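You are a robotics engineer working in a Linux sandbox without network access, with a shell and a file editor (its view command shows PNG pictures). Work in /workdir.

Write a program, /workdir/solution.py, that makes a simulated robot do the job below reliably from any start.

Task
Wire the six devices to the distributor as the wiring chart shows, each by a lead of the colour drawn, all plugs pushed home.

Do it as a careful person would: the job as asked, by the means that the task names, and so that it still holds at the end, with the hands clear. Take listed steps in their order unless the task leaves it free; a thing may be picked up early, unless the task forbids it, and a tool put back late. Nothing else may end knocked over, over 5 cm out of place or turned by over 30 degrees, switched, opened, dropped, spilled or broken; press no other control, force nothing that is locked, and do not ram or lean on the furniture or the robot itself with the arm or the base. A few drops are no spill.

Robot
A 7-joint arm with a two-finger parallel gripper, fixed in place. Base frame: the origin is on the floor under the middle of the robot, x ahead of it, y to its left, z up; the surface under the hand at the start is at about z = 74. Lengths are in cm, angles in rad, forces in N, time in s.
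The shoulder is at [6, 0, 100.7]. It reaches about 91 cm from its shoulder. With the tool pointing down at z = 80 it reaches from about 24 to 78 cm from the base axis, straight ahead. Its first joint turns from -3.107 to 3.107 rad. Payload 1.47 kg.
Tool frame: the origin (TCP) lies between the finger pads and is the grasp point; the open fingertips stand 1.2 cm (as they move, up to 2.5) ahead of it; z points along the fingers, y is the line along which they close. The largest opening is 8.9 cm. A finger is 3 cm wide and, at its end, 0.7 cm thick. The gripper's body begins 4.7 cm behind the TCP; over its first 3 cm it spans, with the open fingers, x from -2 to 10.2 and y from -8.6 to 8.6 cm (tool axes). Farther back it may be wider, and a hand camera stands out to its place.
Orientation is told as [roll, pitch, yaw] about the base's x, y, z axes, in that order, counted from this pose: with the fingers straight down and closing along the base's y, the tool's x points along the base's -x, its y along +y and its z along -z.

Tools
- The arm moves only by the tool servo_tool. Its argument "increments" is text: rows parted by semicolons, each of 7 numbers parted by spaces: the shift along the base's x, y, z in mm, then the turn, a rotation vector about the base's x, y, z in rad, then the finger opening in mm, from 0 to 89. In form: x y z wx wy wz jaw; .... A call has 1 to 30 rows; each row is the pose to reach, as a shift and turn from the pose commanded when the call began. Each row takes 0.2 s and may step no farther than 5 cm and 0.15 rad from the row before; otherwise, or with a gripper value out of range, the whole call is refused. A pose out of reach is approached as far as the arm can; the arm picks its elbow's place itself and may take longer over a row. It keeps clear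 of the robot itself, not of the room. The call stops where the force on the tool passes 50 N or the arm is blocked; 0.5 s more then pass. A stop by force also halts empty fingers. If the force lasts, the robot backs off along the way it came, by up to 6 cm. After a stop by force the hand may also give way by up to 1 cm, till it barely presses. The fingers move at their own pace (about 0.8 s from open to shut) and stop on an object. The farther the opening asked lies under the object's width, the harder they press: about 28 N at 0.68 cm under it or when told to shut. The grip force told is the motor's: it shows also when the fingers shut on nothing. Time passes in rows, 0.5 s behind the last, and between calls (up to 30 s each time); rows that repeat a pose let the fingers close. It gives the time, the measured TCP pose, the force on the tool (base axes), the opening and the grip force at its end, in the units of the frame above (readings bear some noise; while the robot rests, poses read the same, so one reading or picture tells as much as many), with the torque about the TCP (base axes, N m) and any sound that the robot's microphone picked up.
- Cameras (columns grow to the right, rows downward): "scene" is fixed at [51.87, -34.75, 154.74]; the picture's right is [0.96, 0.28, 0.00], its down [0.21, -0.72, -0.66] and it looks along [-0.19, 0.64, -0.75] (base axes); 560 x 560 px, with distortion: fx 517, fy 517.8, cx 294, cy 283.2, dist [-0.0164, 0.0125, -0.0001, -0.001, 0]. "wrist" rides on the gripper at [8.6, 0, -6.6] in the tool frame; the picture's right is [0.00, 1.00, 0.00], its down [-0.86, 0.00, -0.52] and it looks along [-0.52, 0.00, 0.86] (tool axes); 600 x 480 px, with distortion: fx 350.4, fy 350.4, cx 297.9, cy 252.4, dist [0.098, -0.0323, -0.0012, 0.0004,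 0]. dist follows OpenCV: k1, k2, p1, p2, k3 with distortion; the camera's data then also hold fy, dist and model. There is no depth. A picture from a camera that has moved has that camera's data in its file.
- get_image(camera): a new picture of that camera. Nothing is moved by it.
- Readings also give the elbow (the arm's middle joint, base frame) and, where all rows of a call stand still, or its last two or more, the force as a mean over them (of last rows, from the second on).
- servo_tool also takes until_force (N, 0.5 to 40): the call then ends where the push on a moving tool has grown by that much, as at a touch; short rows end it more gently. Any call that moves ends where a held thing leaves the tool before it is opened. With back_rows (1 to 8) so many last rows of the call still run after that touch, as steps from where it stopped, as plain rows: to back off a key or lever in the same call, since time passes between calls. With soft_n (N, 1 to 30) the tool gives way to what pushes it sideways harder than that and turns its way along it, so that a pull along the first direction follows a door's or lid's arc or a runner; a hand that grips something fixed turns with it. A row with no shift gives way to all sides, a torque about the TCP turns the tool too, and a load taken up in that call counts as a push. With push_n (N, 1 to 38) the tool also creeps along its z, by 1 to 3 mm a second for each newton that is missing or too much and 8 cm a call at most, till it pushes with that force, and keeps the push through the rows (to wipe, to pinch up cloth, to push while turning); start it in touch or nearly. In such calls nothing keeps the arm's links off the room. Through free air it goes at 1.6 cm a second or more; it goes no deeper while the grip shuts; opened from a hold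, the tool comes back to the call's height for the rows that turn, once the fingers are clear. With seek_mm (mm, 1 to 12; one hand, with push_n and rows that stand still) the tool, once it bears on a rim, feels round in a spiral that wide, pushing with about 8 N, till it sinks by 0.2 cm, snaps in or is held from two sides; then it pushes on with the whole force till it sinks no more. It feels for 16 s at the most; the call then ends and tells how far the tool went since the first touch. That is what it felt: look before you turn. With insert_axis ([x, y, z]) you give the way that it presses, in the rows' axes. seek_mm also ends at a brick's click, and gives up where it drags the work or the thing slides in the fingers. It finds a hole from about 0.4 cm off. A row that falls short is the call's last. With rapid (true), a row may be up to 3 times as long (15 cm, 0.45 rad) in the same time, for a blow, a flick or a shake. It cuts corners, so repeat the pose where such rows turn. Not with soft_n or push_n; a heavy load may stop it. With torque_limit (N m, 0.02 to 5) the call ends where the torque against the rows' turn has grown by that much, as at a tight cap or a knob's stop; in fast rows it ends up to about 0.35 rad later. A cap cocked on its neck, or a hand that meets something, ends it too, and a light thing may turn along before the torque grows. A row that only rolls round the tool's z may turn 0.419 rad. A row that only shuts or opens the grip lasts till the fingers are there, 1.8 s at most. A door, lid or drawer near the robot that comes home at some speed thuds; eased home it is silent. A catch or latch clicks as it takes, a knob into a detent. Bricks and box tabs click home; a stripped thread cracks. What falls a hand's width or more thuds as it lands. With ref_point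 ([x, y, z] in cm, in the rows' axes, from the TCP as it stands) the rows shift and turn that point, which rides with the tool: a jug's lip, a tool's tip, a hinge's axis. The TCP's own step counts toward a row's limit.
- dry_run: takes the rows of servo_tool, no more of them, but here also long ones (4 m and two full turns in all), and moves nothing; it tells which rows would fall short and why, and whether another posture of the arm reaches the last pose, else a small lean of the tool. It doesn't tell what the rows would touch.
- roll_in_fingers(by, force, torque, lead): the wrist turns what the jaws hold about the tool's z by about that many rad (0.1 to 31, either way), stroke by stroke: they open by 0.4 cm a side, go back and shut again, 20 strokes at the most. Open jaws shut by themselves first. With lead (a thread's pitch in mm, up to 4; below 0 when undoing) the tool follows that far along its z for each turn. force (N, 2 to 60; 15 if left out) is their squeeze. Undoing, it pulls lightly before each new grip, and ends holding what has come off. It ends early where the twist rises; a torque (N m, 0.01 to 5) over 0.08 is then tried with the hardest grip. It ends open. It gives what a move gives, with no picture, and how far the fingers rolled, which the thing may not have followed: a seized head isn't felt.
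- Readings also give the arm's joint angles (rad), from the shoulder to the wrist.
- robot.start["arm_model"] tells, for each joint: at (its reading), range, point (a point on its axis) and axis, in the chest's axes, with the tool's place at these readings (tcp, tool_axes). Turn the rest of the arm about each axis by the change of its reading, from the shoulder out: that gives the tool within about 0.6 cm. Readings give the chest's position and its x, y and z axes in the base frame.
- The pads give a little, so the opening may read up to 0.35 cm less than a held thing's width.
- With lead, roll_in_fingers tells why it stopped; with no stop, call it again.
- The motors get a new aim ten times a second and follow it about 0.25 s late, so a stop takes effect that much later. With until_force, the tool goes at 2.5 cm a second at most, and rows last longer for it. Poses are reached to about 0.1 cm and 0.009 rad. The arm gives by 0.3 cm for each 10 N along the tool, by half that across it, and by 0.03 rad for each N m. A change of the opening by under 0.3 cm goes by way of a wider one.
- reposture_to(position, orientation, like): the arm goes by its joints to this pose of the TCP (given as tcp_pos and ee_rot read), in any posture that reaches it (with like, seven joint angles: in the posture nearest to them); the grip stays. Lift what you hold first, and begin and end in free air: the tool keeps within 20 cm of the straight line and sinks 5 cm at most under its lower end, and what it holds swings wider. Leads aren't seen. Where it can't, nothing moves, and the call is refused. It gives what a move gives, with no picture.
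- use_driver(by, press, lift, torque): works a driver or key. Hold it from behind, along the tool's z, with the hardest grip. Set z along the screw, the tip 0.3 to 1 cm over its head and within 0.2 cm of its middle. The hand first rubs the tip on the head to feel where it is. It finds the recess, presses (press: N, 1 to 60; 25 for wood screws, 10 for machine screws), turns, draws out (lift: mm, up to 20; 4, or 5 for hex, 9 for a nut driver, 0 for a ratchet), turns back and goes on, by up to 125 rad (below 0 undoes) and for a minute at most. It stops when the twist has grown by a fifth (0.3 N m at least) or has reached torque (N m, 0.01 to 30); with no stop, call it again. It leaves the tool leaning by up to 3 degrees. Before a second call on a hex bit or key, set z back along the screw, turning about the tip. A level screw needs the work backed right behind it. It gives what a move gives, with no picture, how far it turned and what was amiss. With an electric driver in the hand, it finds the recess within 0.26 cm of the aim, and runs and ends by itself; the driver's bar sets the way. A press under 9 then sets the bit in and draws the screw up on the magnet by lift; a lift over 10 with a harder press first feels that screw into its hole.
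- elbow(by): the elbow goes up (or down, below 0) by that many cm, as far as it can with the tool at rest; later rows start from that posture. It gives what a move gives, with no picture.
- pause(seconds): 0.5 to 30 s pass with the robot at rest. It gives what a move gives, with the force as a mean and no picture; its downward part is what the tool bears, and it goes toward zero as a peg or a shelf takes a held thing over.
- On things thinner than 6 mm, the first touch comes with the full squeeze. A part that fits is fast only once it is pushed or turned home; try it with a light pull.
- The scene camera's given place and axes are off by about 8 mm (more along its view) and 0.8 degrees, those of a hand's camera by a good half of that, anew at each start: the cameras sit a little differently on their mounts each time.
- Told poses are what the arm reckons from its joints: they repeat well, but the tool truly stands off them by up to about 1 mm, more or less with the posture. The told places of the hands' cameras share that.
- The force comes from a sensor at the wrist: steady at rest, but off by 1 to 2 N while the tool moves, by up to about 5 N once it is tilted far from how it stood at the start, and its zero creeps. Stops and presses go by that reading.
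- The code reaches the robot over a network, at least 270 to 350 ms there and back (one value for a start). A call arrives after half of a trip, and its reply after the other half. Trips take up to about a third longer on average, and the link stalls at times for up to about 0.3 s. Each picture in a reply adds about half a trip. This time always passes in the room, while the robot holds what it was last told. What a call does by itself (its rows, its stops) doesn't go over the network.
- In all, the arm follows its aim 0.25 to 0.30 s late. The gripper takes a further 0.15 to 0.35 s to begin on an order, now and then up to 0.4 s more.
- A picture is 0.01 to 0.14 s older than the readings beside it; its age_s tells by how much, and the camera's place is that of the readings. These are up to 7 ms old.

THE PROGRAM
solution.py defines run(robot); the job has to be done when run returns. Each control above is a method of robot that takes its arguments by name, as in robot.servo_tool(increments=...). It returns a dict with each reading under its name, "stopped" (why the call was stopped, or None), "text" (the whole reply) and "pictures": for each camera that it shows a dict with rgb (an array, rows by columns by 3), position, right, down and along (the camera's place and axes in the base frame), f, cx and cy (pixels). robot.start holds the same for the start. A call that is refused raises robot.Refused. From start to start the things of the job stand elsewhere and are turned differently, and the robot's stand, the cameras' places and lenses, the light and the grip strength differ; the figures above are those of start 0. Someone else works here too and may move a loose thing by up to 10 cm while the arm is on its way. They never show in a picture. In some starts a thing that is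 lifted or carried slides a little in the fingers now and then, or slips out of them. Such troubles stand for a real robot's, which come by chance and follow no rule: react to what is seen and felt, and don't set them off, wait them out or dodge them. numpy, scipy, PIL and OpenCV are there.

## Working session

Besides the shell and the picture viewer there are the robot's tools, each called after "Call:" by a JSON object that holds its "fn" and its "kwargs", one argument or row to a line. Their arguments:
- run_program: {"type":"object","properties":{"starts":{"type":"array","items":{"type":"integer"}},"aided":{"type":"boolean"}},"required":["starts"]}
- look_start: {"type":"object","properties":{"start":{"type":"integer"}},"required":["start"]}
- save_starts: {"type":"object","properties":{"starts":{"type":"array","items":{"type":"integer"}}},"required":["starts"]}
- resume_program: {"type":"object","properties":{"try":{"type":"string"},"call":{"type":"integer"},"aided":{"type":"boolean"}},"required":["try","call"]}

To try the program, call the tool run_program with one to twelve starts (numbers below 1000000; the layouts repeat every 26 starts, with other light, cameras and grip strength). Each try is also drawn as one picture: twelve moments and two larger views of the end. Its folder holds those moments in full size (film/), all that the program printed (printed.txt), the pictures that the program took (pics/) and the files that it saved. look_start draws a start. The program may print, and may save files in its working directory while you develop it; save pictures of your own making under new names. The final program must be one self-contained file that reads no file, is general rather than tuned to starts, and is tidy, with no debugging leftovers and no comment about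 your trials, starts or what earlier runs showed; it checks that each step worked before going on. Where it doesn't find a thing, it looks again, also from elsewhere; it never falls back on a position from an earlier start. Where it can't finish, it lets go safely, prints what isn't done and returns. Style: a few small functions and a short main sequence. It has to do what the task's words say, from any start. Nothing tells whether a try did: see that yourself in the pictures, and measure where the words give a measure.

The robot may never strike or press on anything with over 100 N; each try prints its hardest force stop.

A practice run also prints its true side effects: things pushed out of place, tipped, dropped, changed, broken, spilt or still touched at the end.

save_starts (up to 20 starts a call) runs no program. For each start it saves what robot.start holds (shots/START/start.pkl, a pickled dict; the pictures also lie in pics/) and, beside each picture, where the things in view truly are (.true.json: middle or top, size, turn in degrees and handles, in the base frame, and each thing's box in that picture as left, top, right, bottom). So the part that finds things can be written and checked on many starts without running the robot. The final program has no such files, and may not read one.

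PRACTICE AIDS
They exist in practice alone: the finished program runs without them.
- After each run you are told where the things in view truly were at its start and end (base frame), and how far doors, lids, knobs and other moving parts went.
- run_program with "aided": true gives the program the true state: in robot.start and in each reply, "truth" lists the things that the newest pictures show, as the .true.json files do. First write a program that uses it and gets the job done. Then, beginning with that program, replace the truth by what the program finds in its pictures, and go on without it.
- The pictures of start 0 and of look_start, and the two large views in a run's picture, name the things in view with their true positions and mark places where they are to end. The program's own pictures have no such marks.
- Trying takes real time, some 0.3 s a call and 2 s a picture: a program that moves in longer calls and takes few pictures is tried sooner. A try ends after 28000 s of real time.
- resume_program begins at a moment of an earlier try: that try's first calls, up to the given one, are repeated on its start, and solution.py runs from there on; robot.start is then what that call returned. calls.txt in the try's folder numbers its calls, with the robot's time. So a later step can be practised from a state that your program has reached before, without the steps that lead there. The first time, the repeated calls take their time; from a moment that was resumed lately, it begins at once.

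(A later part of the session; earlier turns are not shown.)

View /workdir/tmp/m0.png

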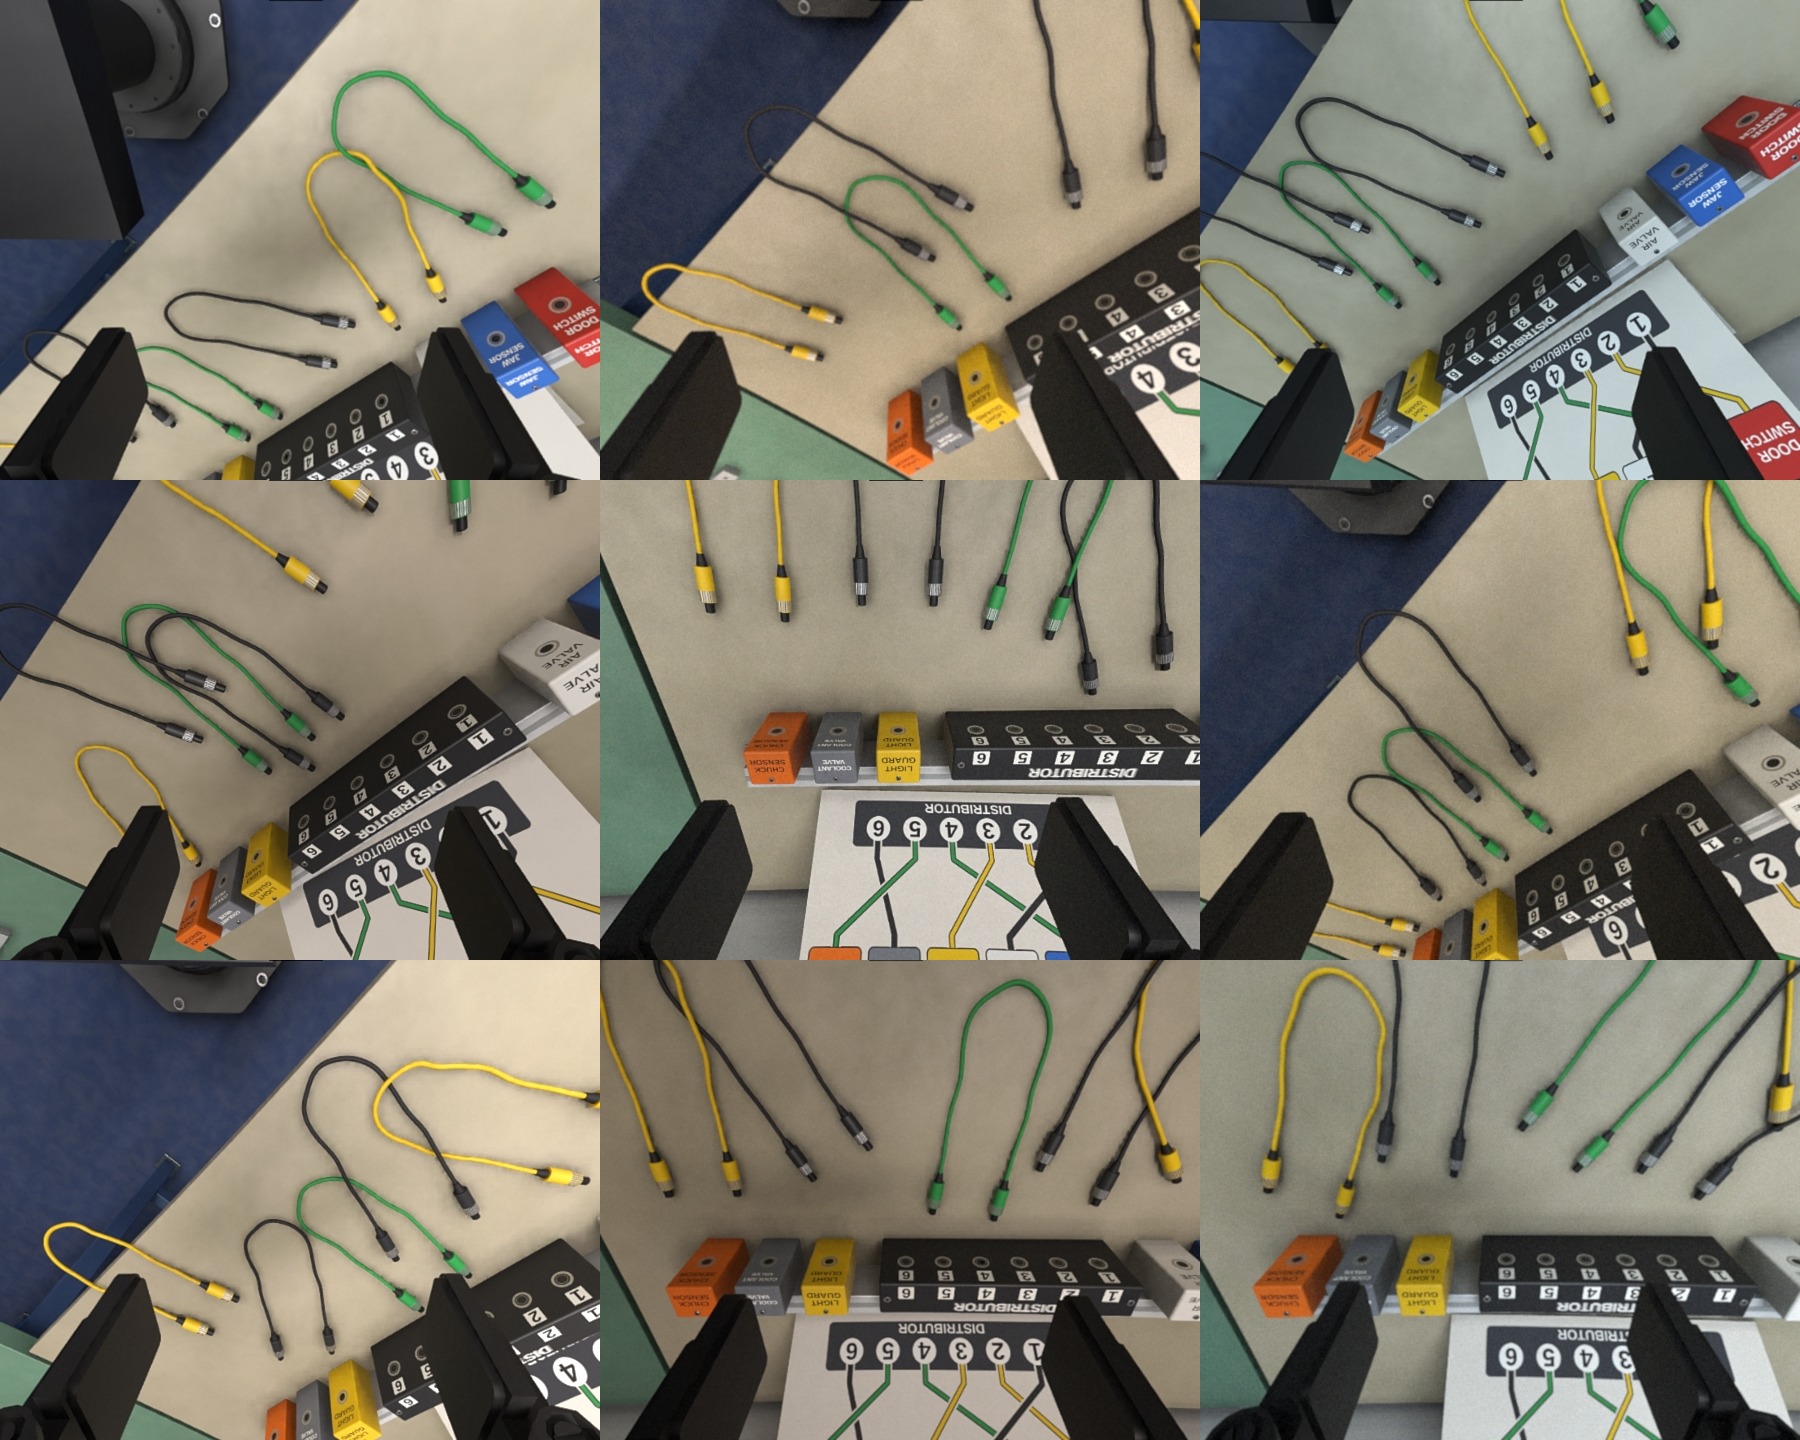

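```bash
cd /workdir; mkdir -p dev; cat > dev/base.py <<'EOF'
import numpy as np, cv2, time, pickle, os
from scipy.spatial.transform import Rotation as Rot
DOWN = np.diag([-1.0, 1.0, -1.0])
def tool_axes(yaw, pitch=0.0, roll=0.0):
    return Rot.from_euler("xyz", [roll, pitch, yaw]).as_matrix() @ DOWN
class Arm:
    def __init__(s, robot):
        s.robot = robot; s.last = robot.start; s.jaw = 89.0
    @property
    def pos(s): return np.array(s.last["tcp_pos"], float)
    @property
    def axes(s): return Rot.from_euler("xyz", s.last["ee_rot"]).as_matrix() @ DOWN
    def rows(s, rows, **kw):
        text = "; ".join(" ".join(f"{v:.4f}" for v in (*(10*np.asarray(d,float)), *w, j)) for d, w, j in rows)
        s.last = s.robot.servo_tool(increments=text, **kw)
        return s.last
    def move(s, pos, axes=None, jaw=None, step=4.0, **kw):
        if jaw is not None: s.jaw = jaw
        d = np.asarray(pos, float) - s.pos
        w = np.zeros(3) if axes is None else Rot.from_matrix(axes @ s.axes.T).as_rotvec()
        n = int(min(30,max(1, np.ceil(np.linalg.norm(d)/step), np.ceil(np.linalg.norm(w)/0.14))))
        return s.rows([(d*k/n, w*k/n, s.jaw) for k in range(1, n+1)], **kw)
def ray(p, uv):
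    K=np.array([[p['f'],0,p['cx']],[0,p['fy'],p['cy']],[0,0,1]])
    n=cv2.undistortPoints(np.asarray(uv,float).reshape(-1,1,2),K,np.asarray(p['dist'],float)).reshape(-1,2)
    return n[:,:1]*p['right']+n[:,1:]*p['down']+p['along']
def onz(p,uv,z):
    r=ray(p,uv); return p['position']+r*((z-p['position'][2])/r[:,2:])
EOF
python3 -c "
import sys;sys.path.insert(0,'dev')
from base import *
d=pickle.load(open('shots/21/start.pkl','rb'))
print(onz(d['pictures']['wrist'],[(105,300),(170,300),(232,300),(305,301),(343,301),(383,302),(421,302),(460,302),(500,302),(575,303)],78))
print(onz(d['pictures']['scene'],[(260,207),(277,223),(298,241),(432,348),(468,378),(507,410)],78))
import json
for t in json.load(open('shots/21/pics/000_wrist.true.json'))['things']: print(t)
"
```

```text
[[ 58.91997949 -30.59730828  78.        ]
 [ 59.00651503 -23.06768271  78.        ]
 [ 59.06624659 -15.65620871  78.        ]
 [ 59.24718839  -6.76073167  78.        ]
 [ 59.23834567  -2.11887139  78.        ]
 [ 59.36841241   2.74210281  78.        ]
 [ 59.33118534   7.28098989  78.        ]
 [ 59.28326166  11.84952908  78.        ]
 [ 59.22785319  16.43199374  78.        ]
 [ 59.27023295  24.81674803  78.        ]]
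[[ 57.87790987  37.37255773  78.        ]
 [ 57.32765181  29.33495552  78.        ]
 [ 57.07988874  20.91400589  78.        ]
 [ 57.20203709 -16.94740601  78.        ]
 [ 57.03893583 -24.61793971  78.        ]
 [ 56.95573336 -31.92354369  78.        ]]
{'name': 'yellow lead', 'centre': [35.6, 18.8, 74.4], 'corners': [[28.1, 17.8, 74.2], [30.3, 13.3, 74.2], [45.5, 19.9, 74.9], [42.9, 27.0, 74.7]], 'top_z': 74.9, 'box': [531, -7, 572, 186]}
{'name': 'yellow plug', 'centre': [45.0, 28.4, 74.7], 'size': [1.5, 1.5, 5.5], 'yaw': -58.0, 'tilt': 90, 'foot_top_z': [74.0, 75.5]}
{'name': 'yellow plug', 'centre': [47.6, 21.4, 74.8], 'size': [1.5, 1.5, 5.5], 'yaw': -55.0, 'tilt': 88, 'foot_top_z': [73.9, 75.7], 'box': [558, 182, 584, 224]}
{'name': 'green lead', 'centre': [36.3, 46.1, 74.3], 'corners': [[28.9, 44.8, 74.2], [44.8, 40.0, 74.7], [46.7, 47.3, 74.7], [29.8, 50.3, 74.2]], 'top_z': 74.7}
{'name': 'green plug', 'centre': [49.2, 46.7, 74.7], 'size': [1.5, 1.5, 5.5], 'yaw': -105.0, 'tilt': 90, 'foot_top_z': [74.0, 75.5]}
{'name': 'green plug', 'centre': [47.2, 39.3, 74.7], 'size': [1.5, 1.5, 5.5], 'yaw': -105.0, 'tilt': 90, 'foot_top_z': [74.0, 75.5]}
{'name': 'black lead', 'centre': [34.7, -21.9, 74.5], 'corners': [[27.1, -23.5, 74.6], [30.4, -28.0, 74.7], [44.9, -20.1, 74.7], [41.4, -13.9, 74.7]], 'top_z': 74.9, 'box': [52, -6, 240, 181]}
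{'name': 'black plug', 'centre': [43.5, -12.5, 74.7], 'size': [1.5, 1.5, 5.5], 'yaw': -56.0, 'tilt': 90, 'foot_top_z': [73.9, 75.5], 'box': [236, 145, 274, 192]}
{'name': 'black plug', 'centre': [47.2, -18.9, 74.7], 'size': [1.5, 1.5, 5.5], 'yaw': -61.0, 'tilt': 90, 'foot_top_z': [74.0, 75.5], 'box': [182, 178, 218, 222]}
{'name': 'yellow lead', 'centre': [36.7, -30.3, 74.4], 'corners': [[29.5, -27.5, 74.3], [29.3, -32.6, 74.2], [46.5, -34.3, 74.7], [46.4, -26.7, 74.7]], 'top_z': 74.7, 'box': [-9, -7, 128, 193]}
{'name': 'yellow plug', 'centre': [48.9, -26.7, 74.7], 'size': [1.5, 1.5, 5.5], 'yaw': -90.0, 'tilt': 90, 'foot_top_z': [73.9, 75.6], 'box': [121, 190, 143, 238]}
{'name': 'yellow plug', 'centre': [49.1, -34.3, 74.7], 'size': [1.5, 1.5, 5.5], 'yaw': -90.0, 'tilt': 90, 'foot_top_z': [74.0, 75.5], 'box': [48, 190, 75, 238]}
{'name': 'black lead', 'centre': [36.1, 15.4, 74.5], 'corners': [[28.3, 14.8, 74.8], [43.2, 9.2, 74.7], [47.6, 16.0, 74.7], [29.7, 19.8, 74.7]], 'top_z': 74.8, 'box': [461, -8, 624, 203]}
{'name': 'black plug', 'centre': [50.1, 15.5, 74.7], 'size': [1.5, 1.5, 5.5], 'yaw': -99.0, 'tilt': 90, 'foot_top_z': [74.0, 75.5], 'box': [491, 200, 521, 246]}
{'name': 'black plug', 'centre': [45.7, 8.5, 74.7], 'size': [1.5, 1.5, 5.5], 'yaw': -104.0, 'tilt': 90, 'foot_top_z': [74.0, 75.5], 'box': [435, 162, 467, 212]}
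{'name': 'green lead', 'centre': [39.5, 1.8, 74.3], 'corners': [[32.4, -0.6, 74.2], [48.8, -3.1, 74.7], [49.7, 4.4, 74.7], [32.5, 5.0, 74.2]], 'top_z': 74.7, 'box': [338, 18, 455, 221]}
```

```bash
cd /workdir; cat dev/base.py > solution.py; cat >> solution.py <<'EOF'
def run(robot):
    print(os.getcwd(), os.listdir('.'), os.path.exists('/workdir/dev'))
    a=Arm(robot); log=[]
    def shot():
        t=time.time(); r=robot.get_image(camera='wrist'); print('img',time.time()-t, list(r.keys()), r['text'])
        log.append((a.pos,a.axes,r['pictures']['wrist']))
    def go(p,yaw=0,pitch=0,roll=0,jaw=None,**kw):
        t=time.time(); r=a.move(p,tool_axes(yaw,pitch,roll),jaw,**kw); print('move',p,time.time()-t,list(r['pictures'].keys())); print(r['text'])
    go([45,3,105]); shot()
    go([50,3,95],0,-0.7); shot()
    go([50,3,88],0,-0.5); shot()
    go([52,-10,88],0,-0.5); shot()
    go([52,-24,88],0,-0.5); shot()
    go([52,-24,88],0.6,-0.3); shot()
    go([52,0,88],0.7,-0.3); shot()
    go([52,5,88],-0.7,-0.3); shot()
    go([52,16,88],0,-0.5); shot()
    go([52,30,88],0,-0.5); shot()
    go([52,30,88],-0.6,-0.2); shot()
    go([53,30,79],0,0,jaw=40); shot()
    go([53,30,88],0,0,jaw=0); shot()
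    go([53,0.5,88],0,0,jaw=15); shot()
    go([53,0.5,79],0,0,jaw=40); shot()
    go([53,0.5,88],0,0,jaw=40)
    go([48.9,-26.7,88],0,0,jaw=30); shot()
    go([48.9,-26.7,80],0,0,jaw=30); shot()
    go([48.6,-26.7,77],0,0,jaw=30); shot()
    go([48.6,-26.7,74],0,0,jaw=30,step=0.2,until_force=4); shot()
    go(a.pos+[0,0,0.5],0,0,jaw=30);
    go(a.pos,0,0,jaw=0); shot()
    go(a.pos+[0,0,5],0,0,jaw=0); shot()
    pickle.dump(log,open('log.pkl','wb'))
EOF
```

```text
(no output)
```

Call:
{"fn": "run_program", "kwargs": {
  "starts": [21],
  "aided": true
}}

```text
start 21: the program ran to its end; ended at 53 s after 44 calls; force stops 0; side effects: yellow lead a is still touched; picture: runs/003_start21/film.png
truly, at the start (base frame, cm): yellow lead middle [35.6, 18.8, 74.4]; yellow plug middle [45.0, 28.4, 74.7], turned -58.0 degrees; yellow plug middle [47.6, 21.4, 74.8], turned -55.0 degrees; green lead middle [36.3, 46.1, 74.3]; green plug middle [49.2, 46.7, 74.7], turned -105.0 degrees; green plug middle [47.2, 39.3, 74.7], turned -105.0 degrees; black lead middle [34.7, -21.9, 74.5]; black plug middle [43.5, -12.5, 74.7], turned -56.0 degrees; black plug middle [47.2, -18.9, 74.7], turned -61.0 degrees; yellow lead middle [36.7, -30.3, 74.4]; yellow plug middle [48.9, -26.7, 74.7], turned -90.0 degrees; yellow plug middle [49.1, -34.3, 74.7], turned -90.0 degrees; black lead middle [36.1, 15.4, 74.5]; black plug middle [50.1, 15.5, 74.7], turned -99.0 degrees; black plug middle [45.7, 8.5, 74.7], turned -104.0 degrees; green lead middle [39.5, 1.8, 74.3]
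truly, at the end (base frame, cm): yellow lead middle [35.6, 18.8, 74.4]; yellow plug middle [45.0, 28.4, 74.7], turned -58.0 degrees; yellow plug middle [47.6, 21.4, 74.8], turned -55.0 degrees; green lead middle [36.3, 46.1, 74.3]; green plug middle [49.2, 46.7, 74.7], turned -105.0 degrees; green plug middle [47.2, 39.3, 74.7], turned -105.0 degrees; black lead middle [34.7, -22.0, 74.5]; black plug middle [43.5, -12.5, 74.7], turned -56.0 degrees; black plug middle [47.1, -18.8, 74.7], turned -61.0 degrees; yellow lead middle [36.9, -30.5, 75.7]; yellow plug middle [48.9, -26.6, 79.8], turned -90.0 degrees; yellow plug middle [49.1, -34.4, 74.8], turned -90.0 degrees; black lead middle [36.1, 15.4, 74.5]; black plug middle [50.1, 15.5, 74.7], turned -99.0 degrees; black plug middle [45.7, 8.5, 74.7], turned -104.0 degrees; green lead middle [39.5, 1.8, 74.3]
tool's z of: [1.222, -5.236]
chest position: [0.01, -0.01, 100.68]
chest axes: [[1.0, 0.0, 0.0], [0.0, 1.0, 0.0], [0.0, 0.0, 1.0]]
img 0.7367362976074219 ['stopped', 'text', 'taken', 'truth', 'pictures'] taken
move [48.6, -26.7, 74] 0.7618613243103027 []
time_s: 47.1
tcp_pos: [48.68, -26.76, 76.51]
ee_rot: [-0.003, 0.001, 0.002]
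contact_force: [-0.1, 0.1, 0.8]
moment: [0.02, -0.01, 0.0]
finger_gap: 3.0
gripper_force: 0.3
joint angles: [-2.532, -1.316, 1.705, 2.0, 1.388, 1.342, 1.787]
elbow: [32.39, 12.01, 107.39]
joints allow a turn about the tool's z of: [1.222, -5.236]
chest position: [0.01, -0.01, 100.68]
chest axes: [[1.0, 0.0, 0.0], [0.0, 1.0, 0.0], [0.0, 0.0, 1.0]]
stopped in row 6: the force on the tool changed by as much as was asked; the commanded pose now lies on the row's line, as far along as the tool got
img 0.779564619064331 ['stopped', 'text', 'taken', 'truth', 'pictures'] taken
move [ 48.68 -26.76  77.01] 0.44573163986206055 []
time_s: 48.8
tcp_pos: [48.66, -26.65, 76.98]
ee_rot: [0.002, -0.002, 0.002]
contact_force: [0.1, -0.1, -0.2]
moment: [0.01, 0.02, -0.01]
finger_gap: 3.0
gripper_force: 0.0
joint angles: [-2.531, -1.306, 1.696, 2.004, 1.381, 1.351, 1.785]
elbow: [32.28, 12.02, 107.7]
joints allow a turn about the tool's z of: [1.222, -5.236]
chest position: [0.01, -0.01, 100.68]
chest axes: [[1.0, 0.0, 0.0], [0.0, 1.0, 0.0], [0.0, 0.0, 1.0]]
move [ 48.66 -26.65  76.98] 1.3602027893066406 []
time_s: 50.4
tcp_pos: [48.66, -26.65, 76.99]
ee_rot: [0.002, -0.002, -0.009]
contact_force: [0.4, 0.1, 0.0]
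moment: [0.0, 0.05, -0.01]
finger_gap: 1.49
gripper_force: 28.1
joint angles: [-2.531, -1.306, 1.696, 2.004, 1.381, 1.351, 1.794]
elbow: [32.28, 12.02, 107.7]
joints allow a turn about the tool's z of: [1.222, -5.236]
chest position: [0.01, -0.01, 100.68]
chest axes: [[1.0, 0.0, 0.0], [0.0, 1.0, 0.0], [0.0, 0.0, 1.0]]
img 0.8297052383422852 ['stopped', 'text', 'taken', 'truth', 'pictures'] taken
move [ 48.66 -26.65  81.99] 1.327023983001709 []
time_s: 52.2
tcp_pos: [48.65, -26.65, 82.02]
ee_rot: [-0.002, 0.005, 0.002]
contact_force: [-0.2, 0.2, -0.2]
moment: [-0.02, -0.01, -0.01]
finger_gap: 1.49
gripper_force: 28.3
joint angles: [-2.51, -1.248, 1.602, 1.988, 1.279, 1.414, 1.81]
elbow: [31.6, 12.19, 109.9]
joints allow a turn about the tool's z of: [1.222, -5.411]
chest position: [0.01, -0.01, 100.68]
chest axes: [[1.0, 0.0, 0.0], [0.0, 1.0, 0.0], [0.0, 0.0, 1.0]]
img 0.9966404438018799 ['stopped', 'text', 'taken', 'truth', 'pictures'] taken
```

```bash
cd /workdir; ls runs/003_start21 runs/003_start21/pics; head -40 runs/003_start21/printed.txt; grep -E "^move|tcp_pos|ee_rot|joint angles|elbow|stopped" runs/003_start21/printed.txt; head runs/003_start21/calls.txt
cat > dev/mont.py <<'EOF'
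import cv2,numpy as np,sys,glob
def mont(ims,out,cols=3,scale=1):
    ims=[cv2.imread(i) if isinstance(i,str) else i for i in ims]
    h=max(i.shape[0] for i in ims);w=max(i.shape[1] for i in ims)
    ims=[cv2.copyMakeBorder(i,0,h-i.shape[0],0,w-i.shape[1],0) for i in ims]
    while len(ims)%cols: ims.append(np.zeros_like(ims[0]))
    m=np.vstack([np.hstack(ims[j:j+cols]) for j in range(0,len(ims),cols)])
    cv2.imwrite(out,cv2.resize(m,None,fx=scale,fy=scale,interpolation=cv2.INTER_AREA if scale<1 else cv2.INTER_CUBIC))
if __name__=='__main__':
    mont(sys.argv[4:],sys.argv[1],int(sys.argv[2]),float(sys.argv[3]))
EOF
F=(runs/003_start21/pics/*wrist.png); python3 dev/mont.py tmp/m0.png 3 1 ${F[@]:1:9};python3 dev/mont.py tmp/m1.png 3 1 ${F[@]:10:12}
```

```text
runs/003_start21:
calls.txt
film
film.png
log.pkl
pics
printed.txt
solution.py

runs/003_start21/pics:
000_scene.json
000_scene.png
000_wrist.json
000_wrist.png
002_wrist.json
002_wrist.png
004_wrist.json
004_wrist.png
007_wrist.json
007_wrist.png
009_wrist.json
009_wrist.png
011_wrist.json
011_wrist.png
014_wrist.json
014_wrist.png
016_wrist.json
016_wrist.png
019_wrist.json
019_wrist.png
021_wrist.json
021_wrist.png
023_wrist.json
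023_wrist.png
026_wrist.json
026_wrist.png
028_wrist.json
028_wrist.png
031_wrist.json
031_wrist.png
033_wrist.json
033_wrist.png
036_wrist.json
036_wrist.png
039_wrist.json
039_wrist.png
042_wrist.json
042_wrist.png
044_wrist.json
044_wrist.png
046_wrist.json
046_wrist.png
050_wrist.json
050_wrist.png
052_wrist.json
052_wrist.png
/workdir/runs/003_start21 ['.link', 'solution.py', 'printed.txt', 'pics'] True
move [45, 3, 105] 0.6068904399871826 []
time_s: 1.4
tcp_pos: [45.01, 2.97, 104.99]
ee_rot: [-0.002, 0.002, -0.002]
contact_force: [0.2, -0.3, 0.2]
moment: [0.04, 0.03, 0.0]
finger_gap: 8.88
gripper_force: 0.0
joint angles: [-0.51, -0.346, 0.497, 2.103, 0.164, 1.347, 3.068]
elbow: [2.41, 4.91, 129.8]
joints allow a turn about the tool's z of: [0.0, -6.283]
chest position: [0.01, -0.01, 100.68]
chest axes: [[1.0, 0.0, 0.0], [0.0, 1.0, 0.0], [0.0, 0.0, 1.0]]
img 0.9135684967041016 ['stopped', 'text', 'taken', 'truth', 'pictures'] taken
move [50, 3, 95] 0.7453439235687256 []
time_s: 4.0
tcp_pos: [50.0, 3.03, 95.11]
ee_rot: [0.0, -0.703, 0.004]
contact_force: [0.2, 0.5, -0.2]
moment: [-0.05, 0.0, -0.05]
finger_gap: 8.88
gripper_force: 0.1
joint angles: [-0.29, -0.398, 0.508, 2.766, 0.661, 0.045, 2.74]
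elbow: [-0.09, 4.5, 129.51]
joints allow a turn about the tool's z of: [0.873, -6.283]
chest position: [0.01, -0.0, 100.68]
chest axes: [[1.0, 0.0, 0.0], [0.0, 1.0, -0.0001], [0.0, 0.0001, 1.0]]
img 0.9895403385162354 ['stopped', 'text', 'taken', 'truth', 'pictures'] taken
move [50, 3, 88] 0.5520205497741699 []
time_s: 5.9
tcp_pos: [50.02, 3.0, 87.9]
ee_rot: [0.003, -0.497, 0.0]
contact_force: [0.0, 0.3, 0.1]
moment: [-0.04, 0.02, -0.02]
finger_gap: 8.88
gripper_force: 0.1
joint angles: [-0.567, -0.199, 0.735, 2.707, 0.452, 0.103, 2.894]
elbow: [6.19, 4.02, 130.2]
joints allow a turn about the tool's z of: [0.698, -6.283]
move [45, 3, 105] 0.6068904399871826 []
tcp_pos: [45.01, 2.97, 104.99]
ee_rot: [-0.002, 0.002, -0.002]
joint angles: [-0.51, -0.346, 0.497, 2.103, 0.164, 1.347, 3.068]
elbow: [2.41, 4.91, 129.8]
img 0.9135684967041016 ['stopped', 'text', 'taken', 'truth', 'pictures'] taken
move [50, 3, 95] 0.7453439235687256 []
tcp_pos: [50.0, 3.03, 95.11]
ee_rot: [0.0, -0.703, 0.004]
joint angles: [-0.29, -0.398, 0.508, 2.766, 0.661, 0.045, 2.74]
elbow: [-0.09, 4.5, 129.51]
img 0.9895403385162354 ['stopped', 'text', 'taken', 'truth', 'pictures'] taken
move [50, 3, 88] 0.5520205497741699 []
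tcp_pos: [50.02, 3.0, 87.9]
ee_rot: [0.003, -0.497, 0.0]
joint angles: [-0.567, -0.199, 0.735, 2.707, 0.452, 0.103, 2.894]
elbow: [6.19, 4.02, 130.2]
img 1.13448166847229 ['stopped', 'text', 'taken', 'truth', 'pictures'] taken
move [52, -10, 88] 0.6340618133544922 []
tcp_pos: [51.99, -10.0, 88.01]
ee_rot: [0.0, -0.505, -0.002]
joint angles: [-0.531, -0.068, 0.372, 2.58, 0.668, 0.157, 2.353]
elbow: [9.5, 0.19, 130.32]
img 0.753488302230835 ['stopped', 'text', 'taken', 'truth', 'pictures'] taken
move [52, -24, 88] 0.6213350296020508 []
tcp_pos: [51.94, -24.05, 88.01]
ee_rot: [-0.001, -0.497, 0.0]
joint angles: [-0.668, 0.089, 0.173, 2.356, 0.714, 0.332, 2.004]
elbow: [12.59, -4.12, 129.39]
img 0.796147346496582 ['stopped', 'text', 'taken', 'truth', 'pictures'] taken
move [52, -24, 88] 0.8550286293029785 []
tcp_pos: [52.02, -23.96, 87.96]
ee_rot: [-0.004, -0.3, 0.597]
joint angles: [-0.688, 0.195, 0.126, 2.114, 0.372, 0.745, 1.716]
elbow: [14.81, -6.31, 128.41]
img 1.2514805793762207 ['stopped', 'text', 'taken', 'truth', 'pictures'] taken
move [52, 0, 88] 0.9596965312957764 []
tcp_pos: [52.0, 0.01, 87.98]
ee_rot: [-0.002, -0.297, 0.705]
joint angles: [-0.396, -0.03, 0.339, 2.414, 0.398, 0.572, 2.065]
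elbow: [10.51, 0.01, 130.09]
img 0.9680020809173584 ['stopped', 'text', 'taken', 'truth', 'pictures'] taken
move [52, 5, 88] 1.3090837001800537 []
tcp_pos: [52.03, 4.76, 88.03]
ee_rot: [0.002, -0.302, -0.637]
joint angles: [-1.602, -1.799, 1.237, 2.288, 1.555, 1.669, 3.067]
elbow: [11.89, 28.81, 95.69]
img 1.268265962600708 ['stopped', 'text', 'taken', 'truth', 'pictures'] taken
move [52, 16, 88] 0.8217058181762695 []
tcp_pos: [51.96, 15.95, 87.99]
ee_rot: [-0.001, -0.499, 0.002]
joint angles: [-1.244, -1.681, 1.368, 2.412, 1.735, 1.349, 2.627]
elbow: [1.49, 29.41, 98.59]
img 0.7771599292755127 ['stopped', 'text', 'taken', 'truth', 'pictures'] taken
move [52, 30, 88] 0.6829755306243896 []
tcp_pos: [52.05, 30.0, 87.98]
ee_rot: [-0.002, -0.499, -0.003]
joint angles: [-1.171, -1.663, 1.388, 2.136, 1.627, 1.283, 2.981]
elbow: [-0.7, 28.99, 99.01]
img 0.8265316486358643 ['stopped', 'text', 'taken', 'truth', 'pictures'] taken
move [52, 30, 88] 0.6675205230712891 []
tcp_pos: [51.97, 30.01, 88.05]
ee_rot: [0.019, -0.464, -0.077]
joint angles: [-1.185, -1.609, 1.396, 2.11, 1.569, 1.279, 3.056]
elbow: [-0.3, 29.09, 100.49]
img 0.7279806137084961 ['stopped', 'text', 'taken', 'truth', 'pictures'] taken
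move [53, 30, 79] 0.6595335006713867 []
tcp_pos: [53.02, 30.08, 78.98]
ee_rot: [-0.007, -0.003, 0.0]
joint angles: [-1.541, -1.473, 1.573, 1.761, 1.468, 1.546, 2.983]
elbow: [10.4, 29.29, 103.48]
img 0.7066619396209717 ['stopped', 'text', 'taken', 'truth', 'pictures'] taken
move [53, 30, 88] 0.5702428817749023 []
tcp_pos: [52.97, 29.96, 88.0]
ee_rot: [0.0, 0.0, 0.002]
joint angles: [-1.557, -1.361, 1.436, 1.705, 1.344, 1.674, 2.993]
elbow: [10.8, 28.63, 107.5]
img 1.0731866359710693 ['stopped', 'text', 'taken', 'truth', 'pictures'] taken
move [53, 0.5, 88] 1.0777325630187988 []
tcp_pos: [52.98, 0.45, 88.0]
ee_rot: [0.001, 0.002, 0.0]
joint angles: [-1.854, -1.302, 1.391, 2.066, 1.25, 1.599, 2.335]
elbow: [18.81, 25.42, 109.4]
img 0.8814315795898438 ['stopped', 'text', 'taken', 'truth', 'pictures'] taken
move [53, 0.5, 79] 0.8200442790985107 []
tcp_pos: [53.13, 0.59, 78.99]
ee_rot: [-0.002, 0.0, 0.0]
joint angles: [-1.857, -1.395, 1.576, 2.117, 1.421, 1.475, 2.314]
elbow: [19.2, 26.19, 105.79]
img 1.0585761070251465 ['stopped', 'text', 'taken', 'truth', 'pictures'] taken
move [53, 0.5, 88] 0.7212889194488525 []
tcp_pos: [52.98, 0.44, 88.04]
ee_rot: [-0.002, 0.0, 0.0]
joint angles: [-1.852, -1.302, 1.391, 2.066, 1.248, 1.595, 2.337]
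elbow: [18.69, 25.5, 109.4]
move [48.9, -26.7, 88] 0.8179781436920166 []
tcp_pos: [48.89, -26.71, 87.94]
ee_rot: [0.005, 0.002, 0.0]
joint angles: [-2.512, -1.197, 1.489, 1.932, 1.192, 1.518, 1.834]
elbow: [30.99, 11.81, 111.8]
img 0.8051505088806152 ['stopped', 'text', 'taken', 'truth', 'pictures'] taken
move [48.9, -26.7, 80] 0.9550623893737793 []
tcp_pos: [48.83, -26.71, 80.0]
ee_rot: [0.002, -0.004, 0.0]
joint angles: [-2.522, -1.281, 1.634, 1.991, 1.333, 1.4, 1.798]
elbow: [32.0, 12.1, 108.71]
img 1.0490624904632568 ['stopped', 'text', 'taken', 'truth', 'pictures'] taken
move [48.6, -26.7, 77] 0.4187774658203125 []
tcp_pos: [48.61, -26.71, 77.04]
ee_rot: [-0.005, 0.001, 0.002]
joint angles: [-2.527, -1.312, 1.693, 2.004, 1.379, 1.351, 1.789]
elbow: [32.33, 12.09, 107.6]
img 0.7367362976074219 ['stopped', 'text', 'taken', 'truth', 'pictures'] taken
move [48.6, -26.7, 74] 0.7618613243103027 []
tcp_pos: [48.68, -26.76, 76.51]
ee_rot: [-0.003, 0.001, 0.002]
joint angles: [-2.532, -1.316, 1.705, 2.0, 1.388, 1.342, 1.787]
elbow: [32.39, 12.01, 107.39]
stopped in row 6: the force on the tool changed by as much as was asked; the commanded pose now lies on the row's line, as far along as the tool got
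img 0.779564619064331 ['stopped', 'text', 'taken', 'truth', 'pictures'] taken
move [ 48.68 -26.76  77.01] 0.44573163986206055 []
tcp_pos: [48.66, -26.65, 76.98]
ee_rot: [0.002, -0.002, 0.002]
joint angles: [-2.531, -1.306, 1.696, 2.004, 1.381, 1.351, 1.785]
elbow: [32.28, 12.02, 107.7]
move [ 48.66 -26.65  76.98] 1.3602027893066406 []
tcp_pos: [48.66, -26.65, 76.99]
ee_rot: [0.002, -0.002, -0.009]
joint angles: [-2.531, -1.306, 1.696, 2.004, 1.381, 1.351, 1.794]
elbow: [32.28, 12.02, 107.7]
img 0.8297052383422852 ['stopped', 'text', 'taken', 'truth', 'pictures'] taken
move [ 48.66 -26.65  81.99] 1.327023983001709 []
tcp_pos: [48.65, -26.65, 82.02]
ee_rot: [-0.002, 0.005, 0.002]
joint angles: [-2.51, -1.248, 1.602, 1.988, 1.279, 1.414, 1.81]
elbow: [31.6, 12.19, 109.9]
img 0.9966404438018799 ['stopped', 'text', 'taken', 'truth', 'pictures'] taken
1 1.4 s servo_tool
2 1.7 s get_image
3 4.0 s servo_tool
4 4.3 s get_image
5 5.9 s servo_tool
6 6.2 s get_image
7 8.1 s servo_tool
8 8.5 s get_image
9 10.3 s servo_tool
10 10.7 s get_image
```

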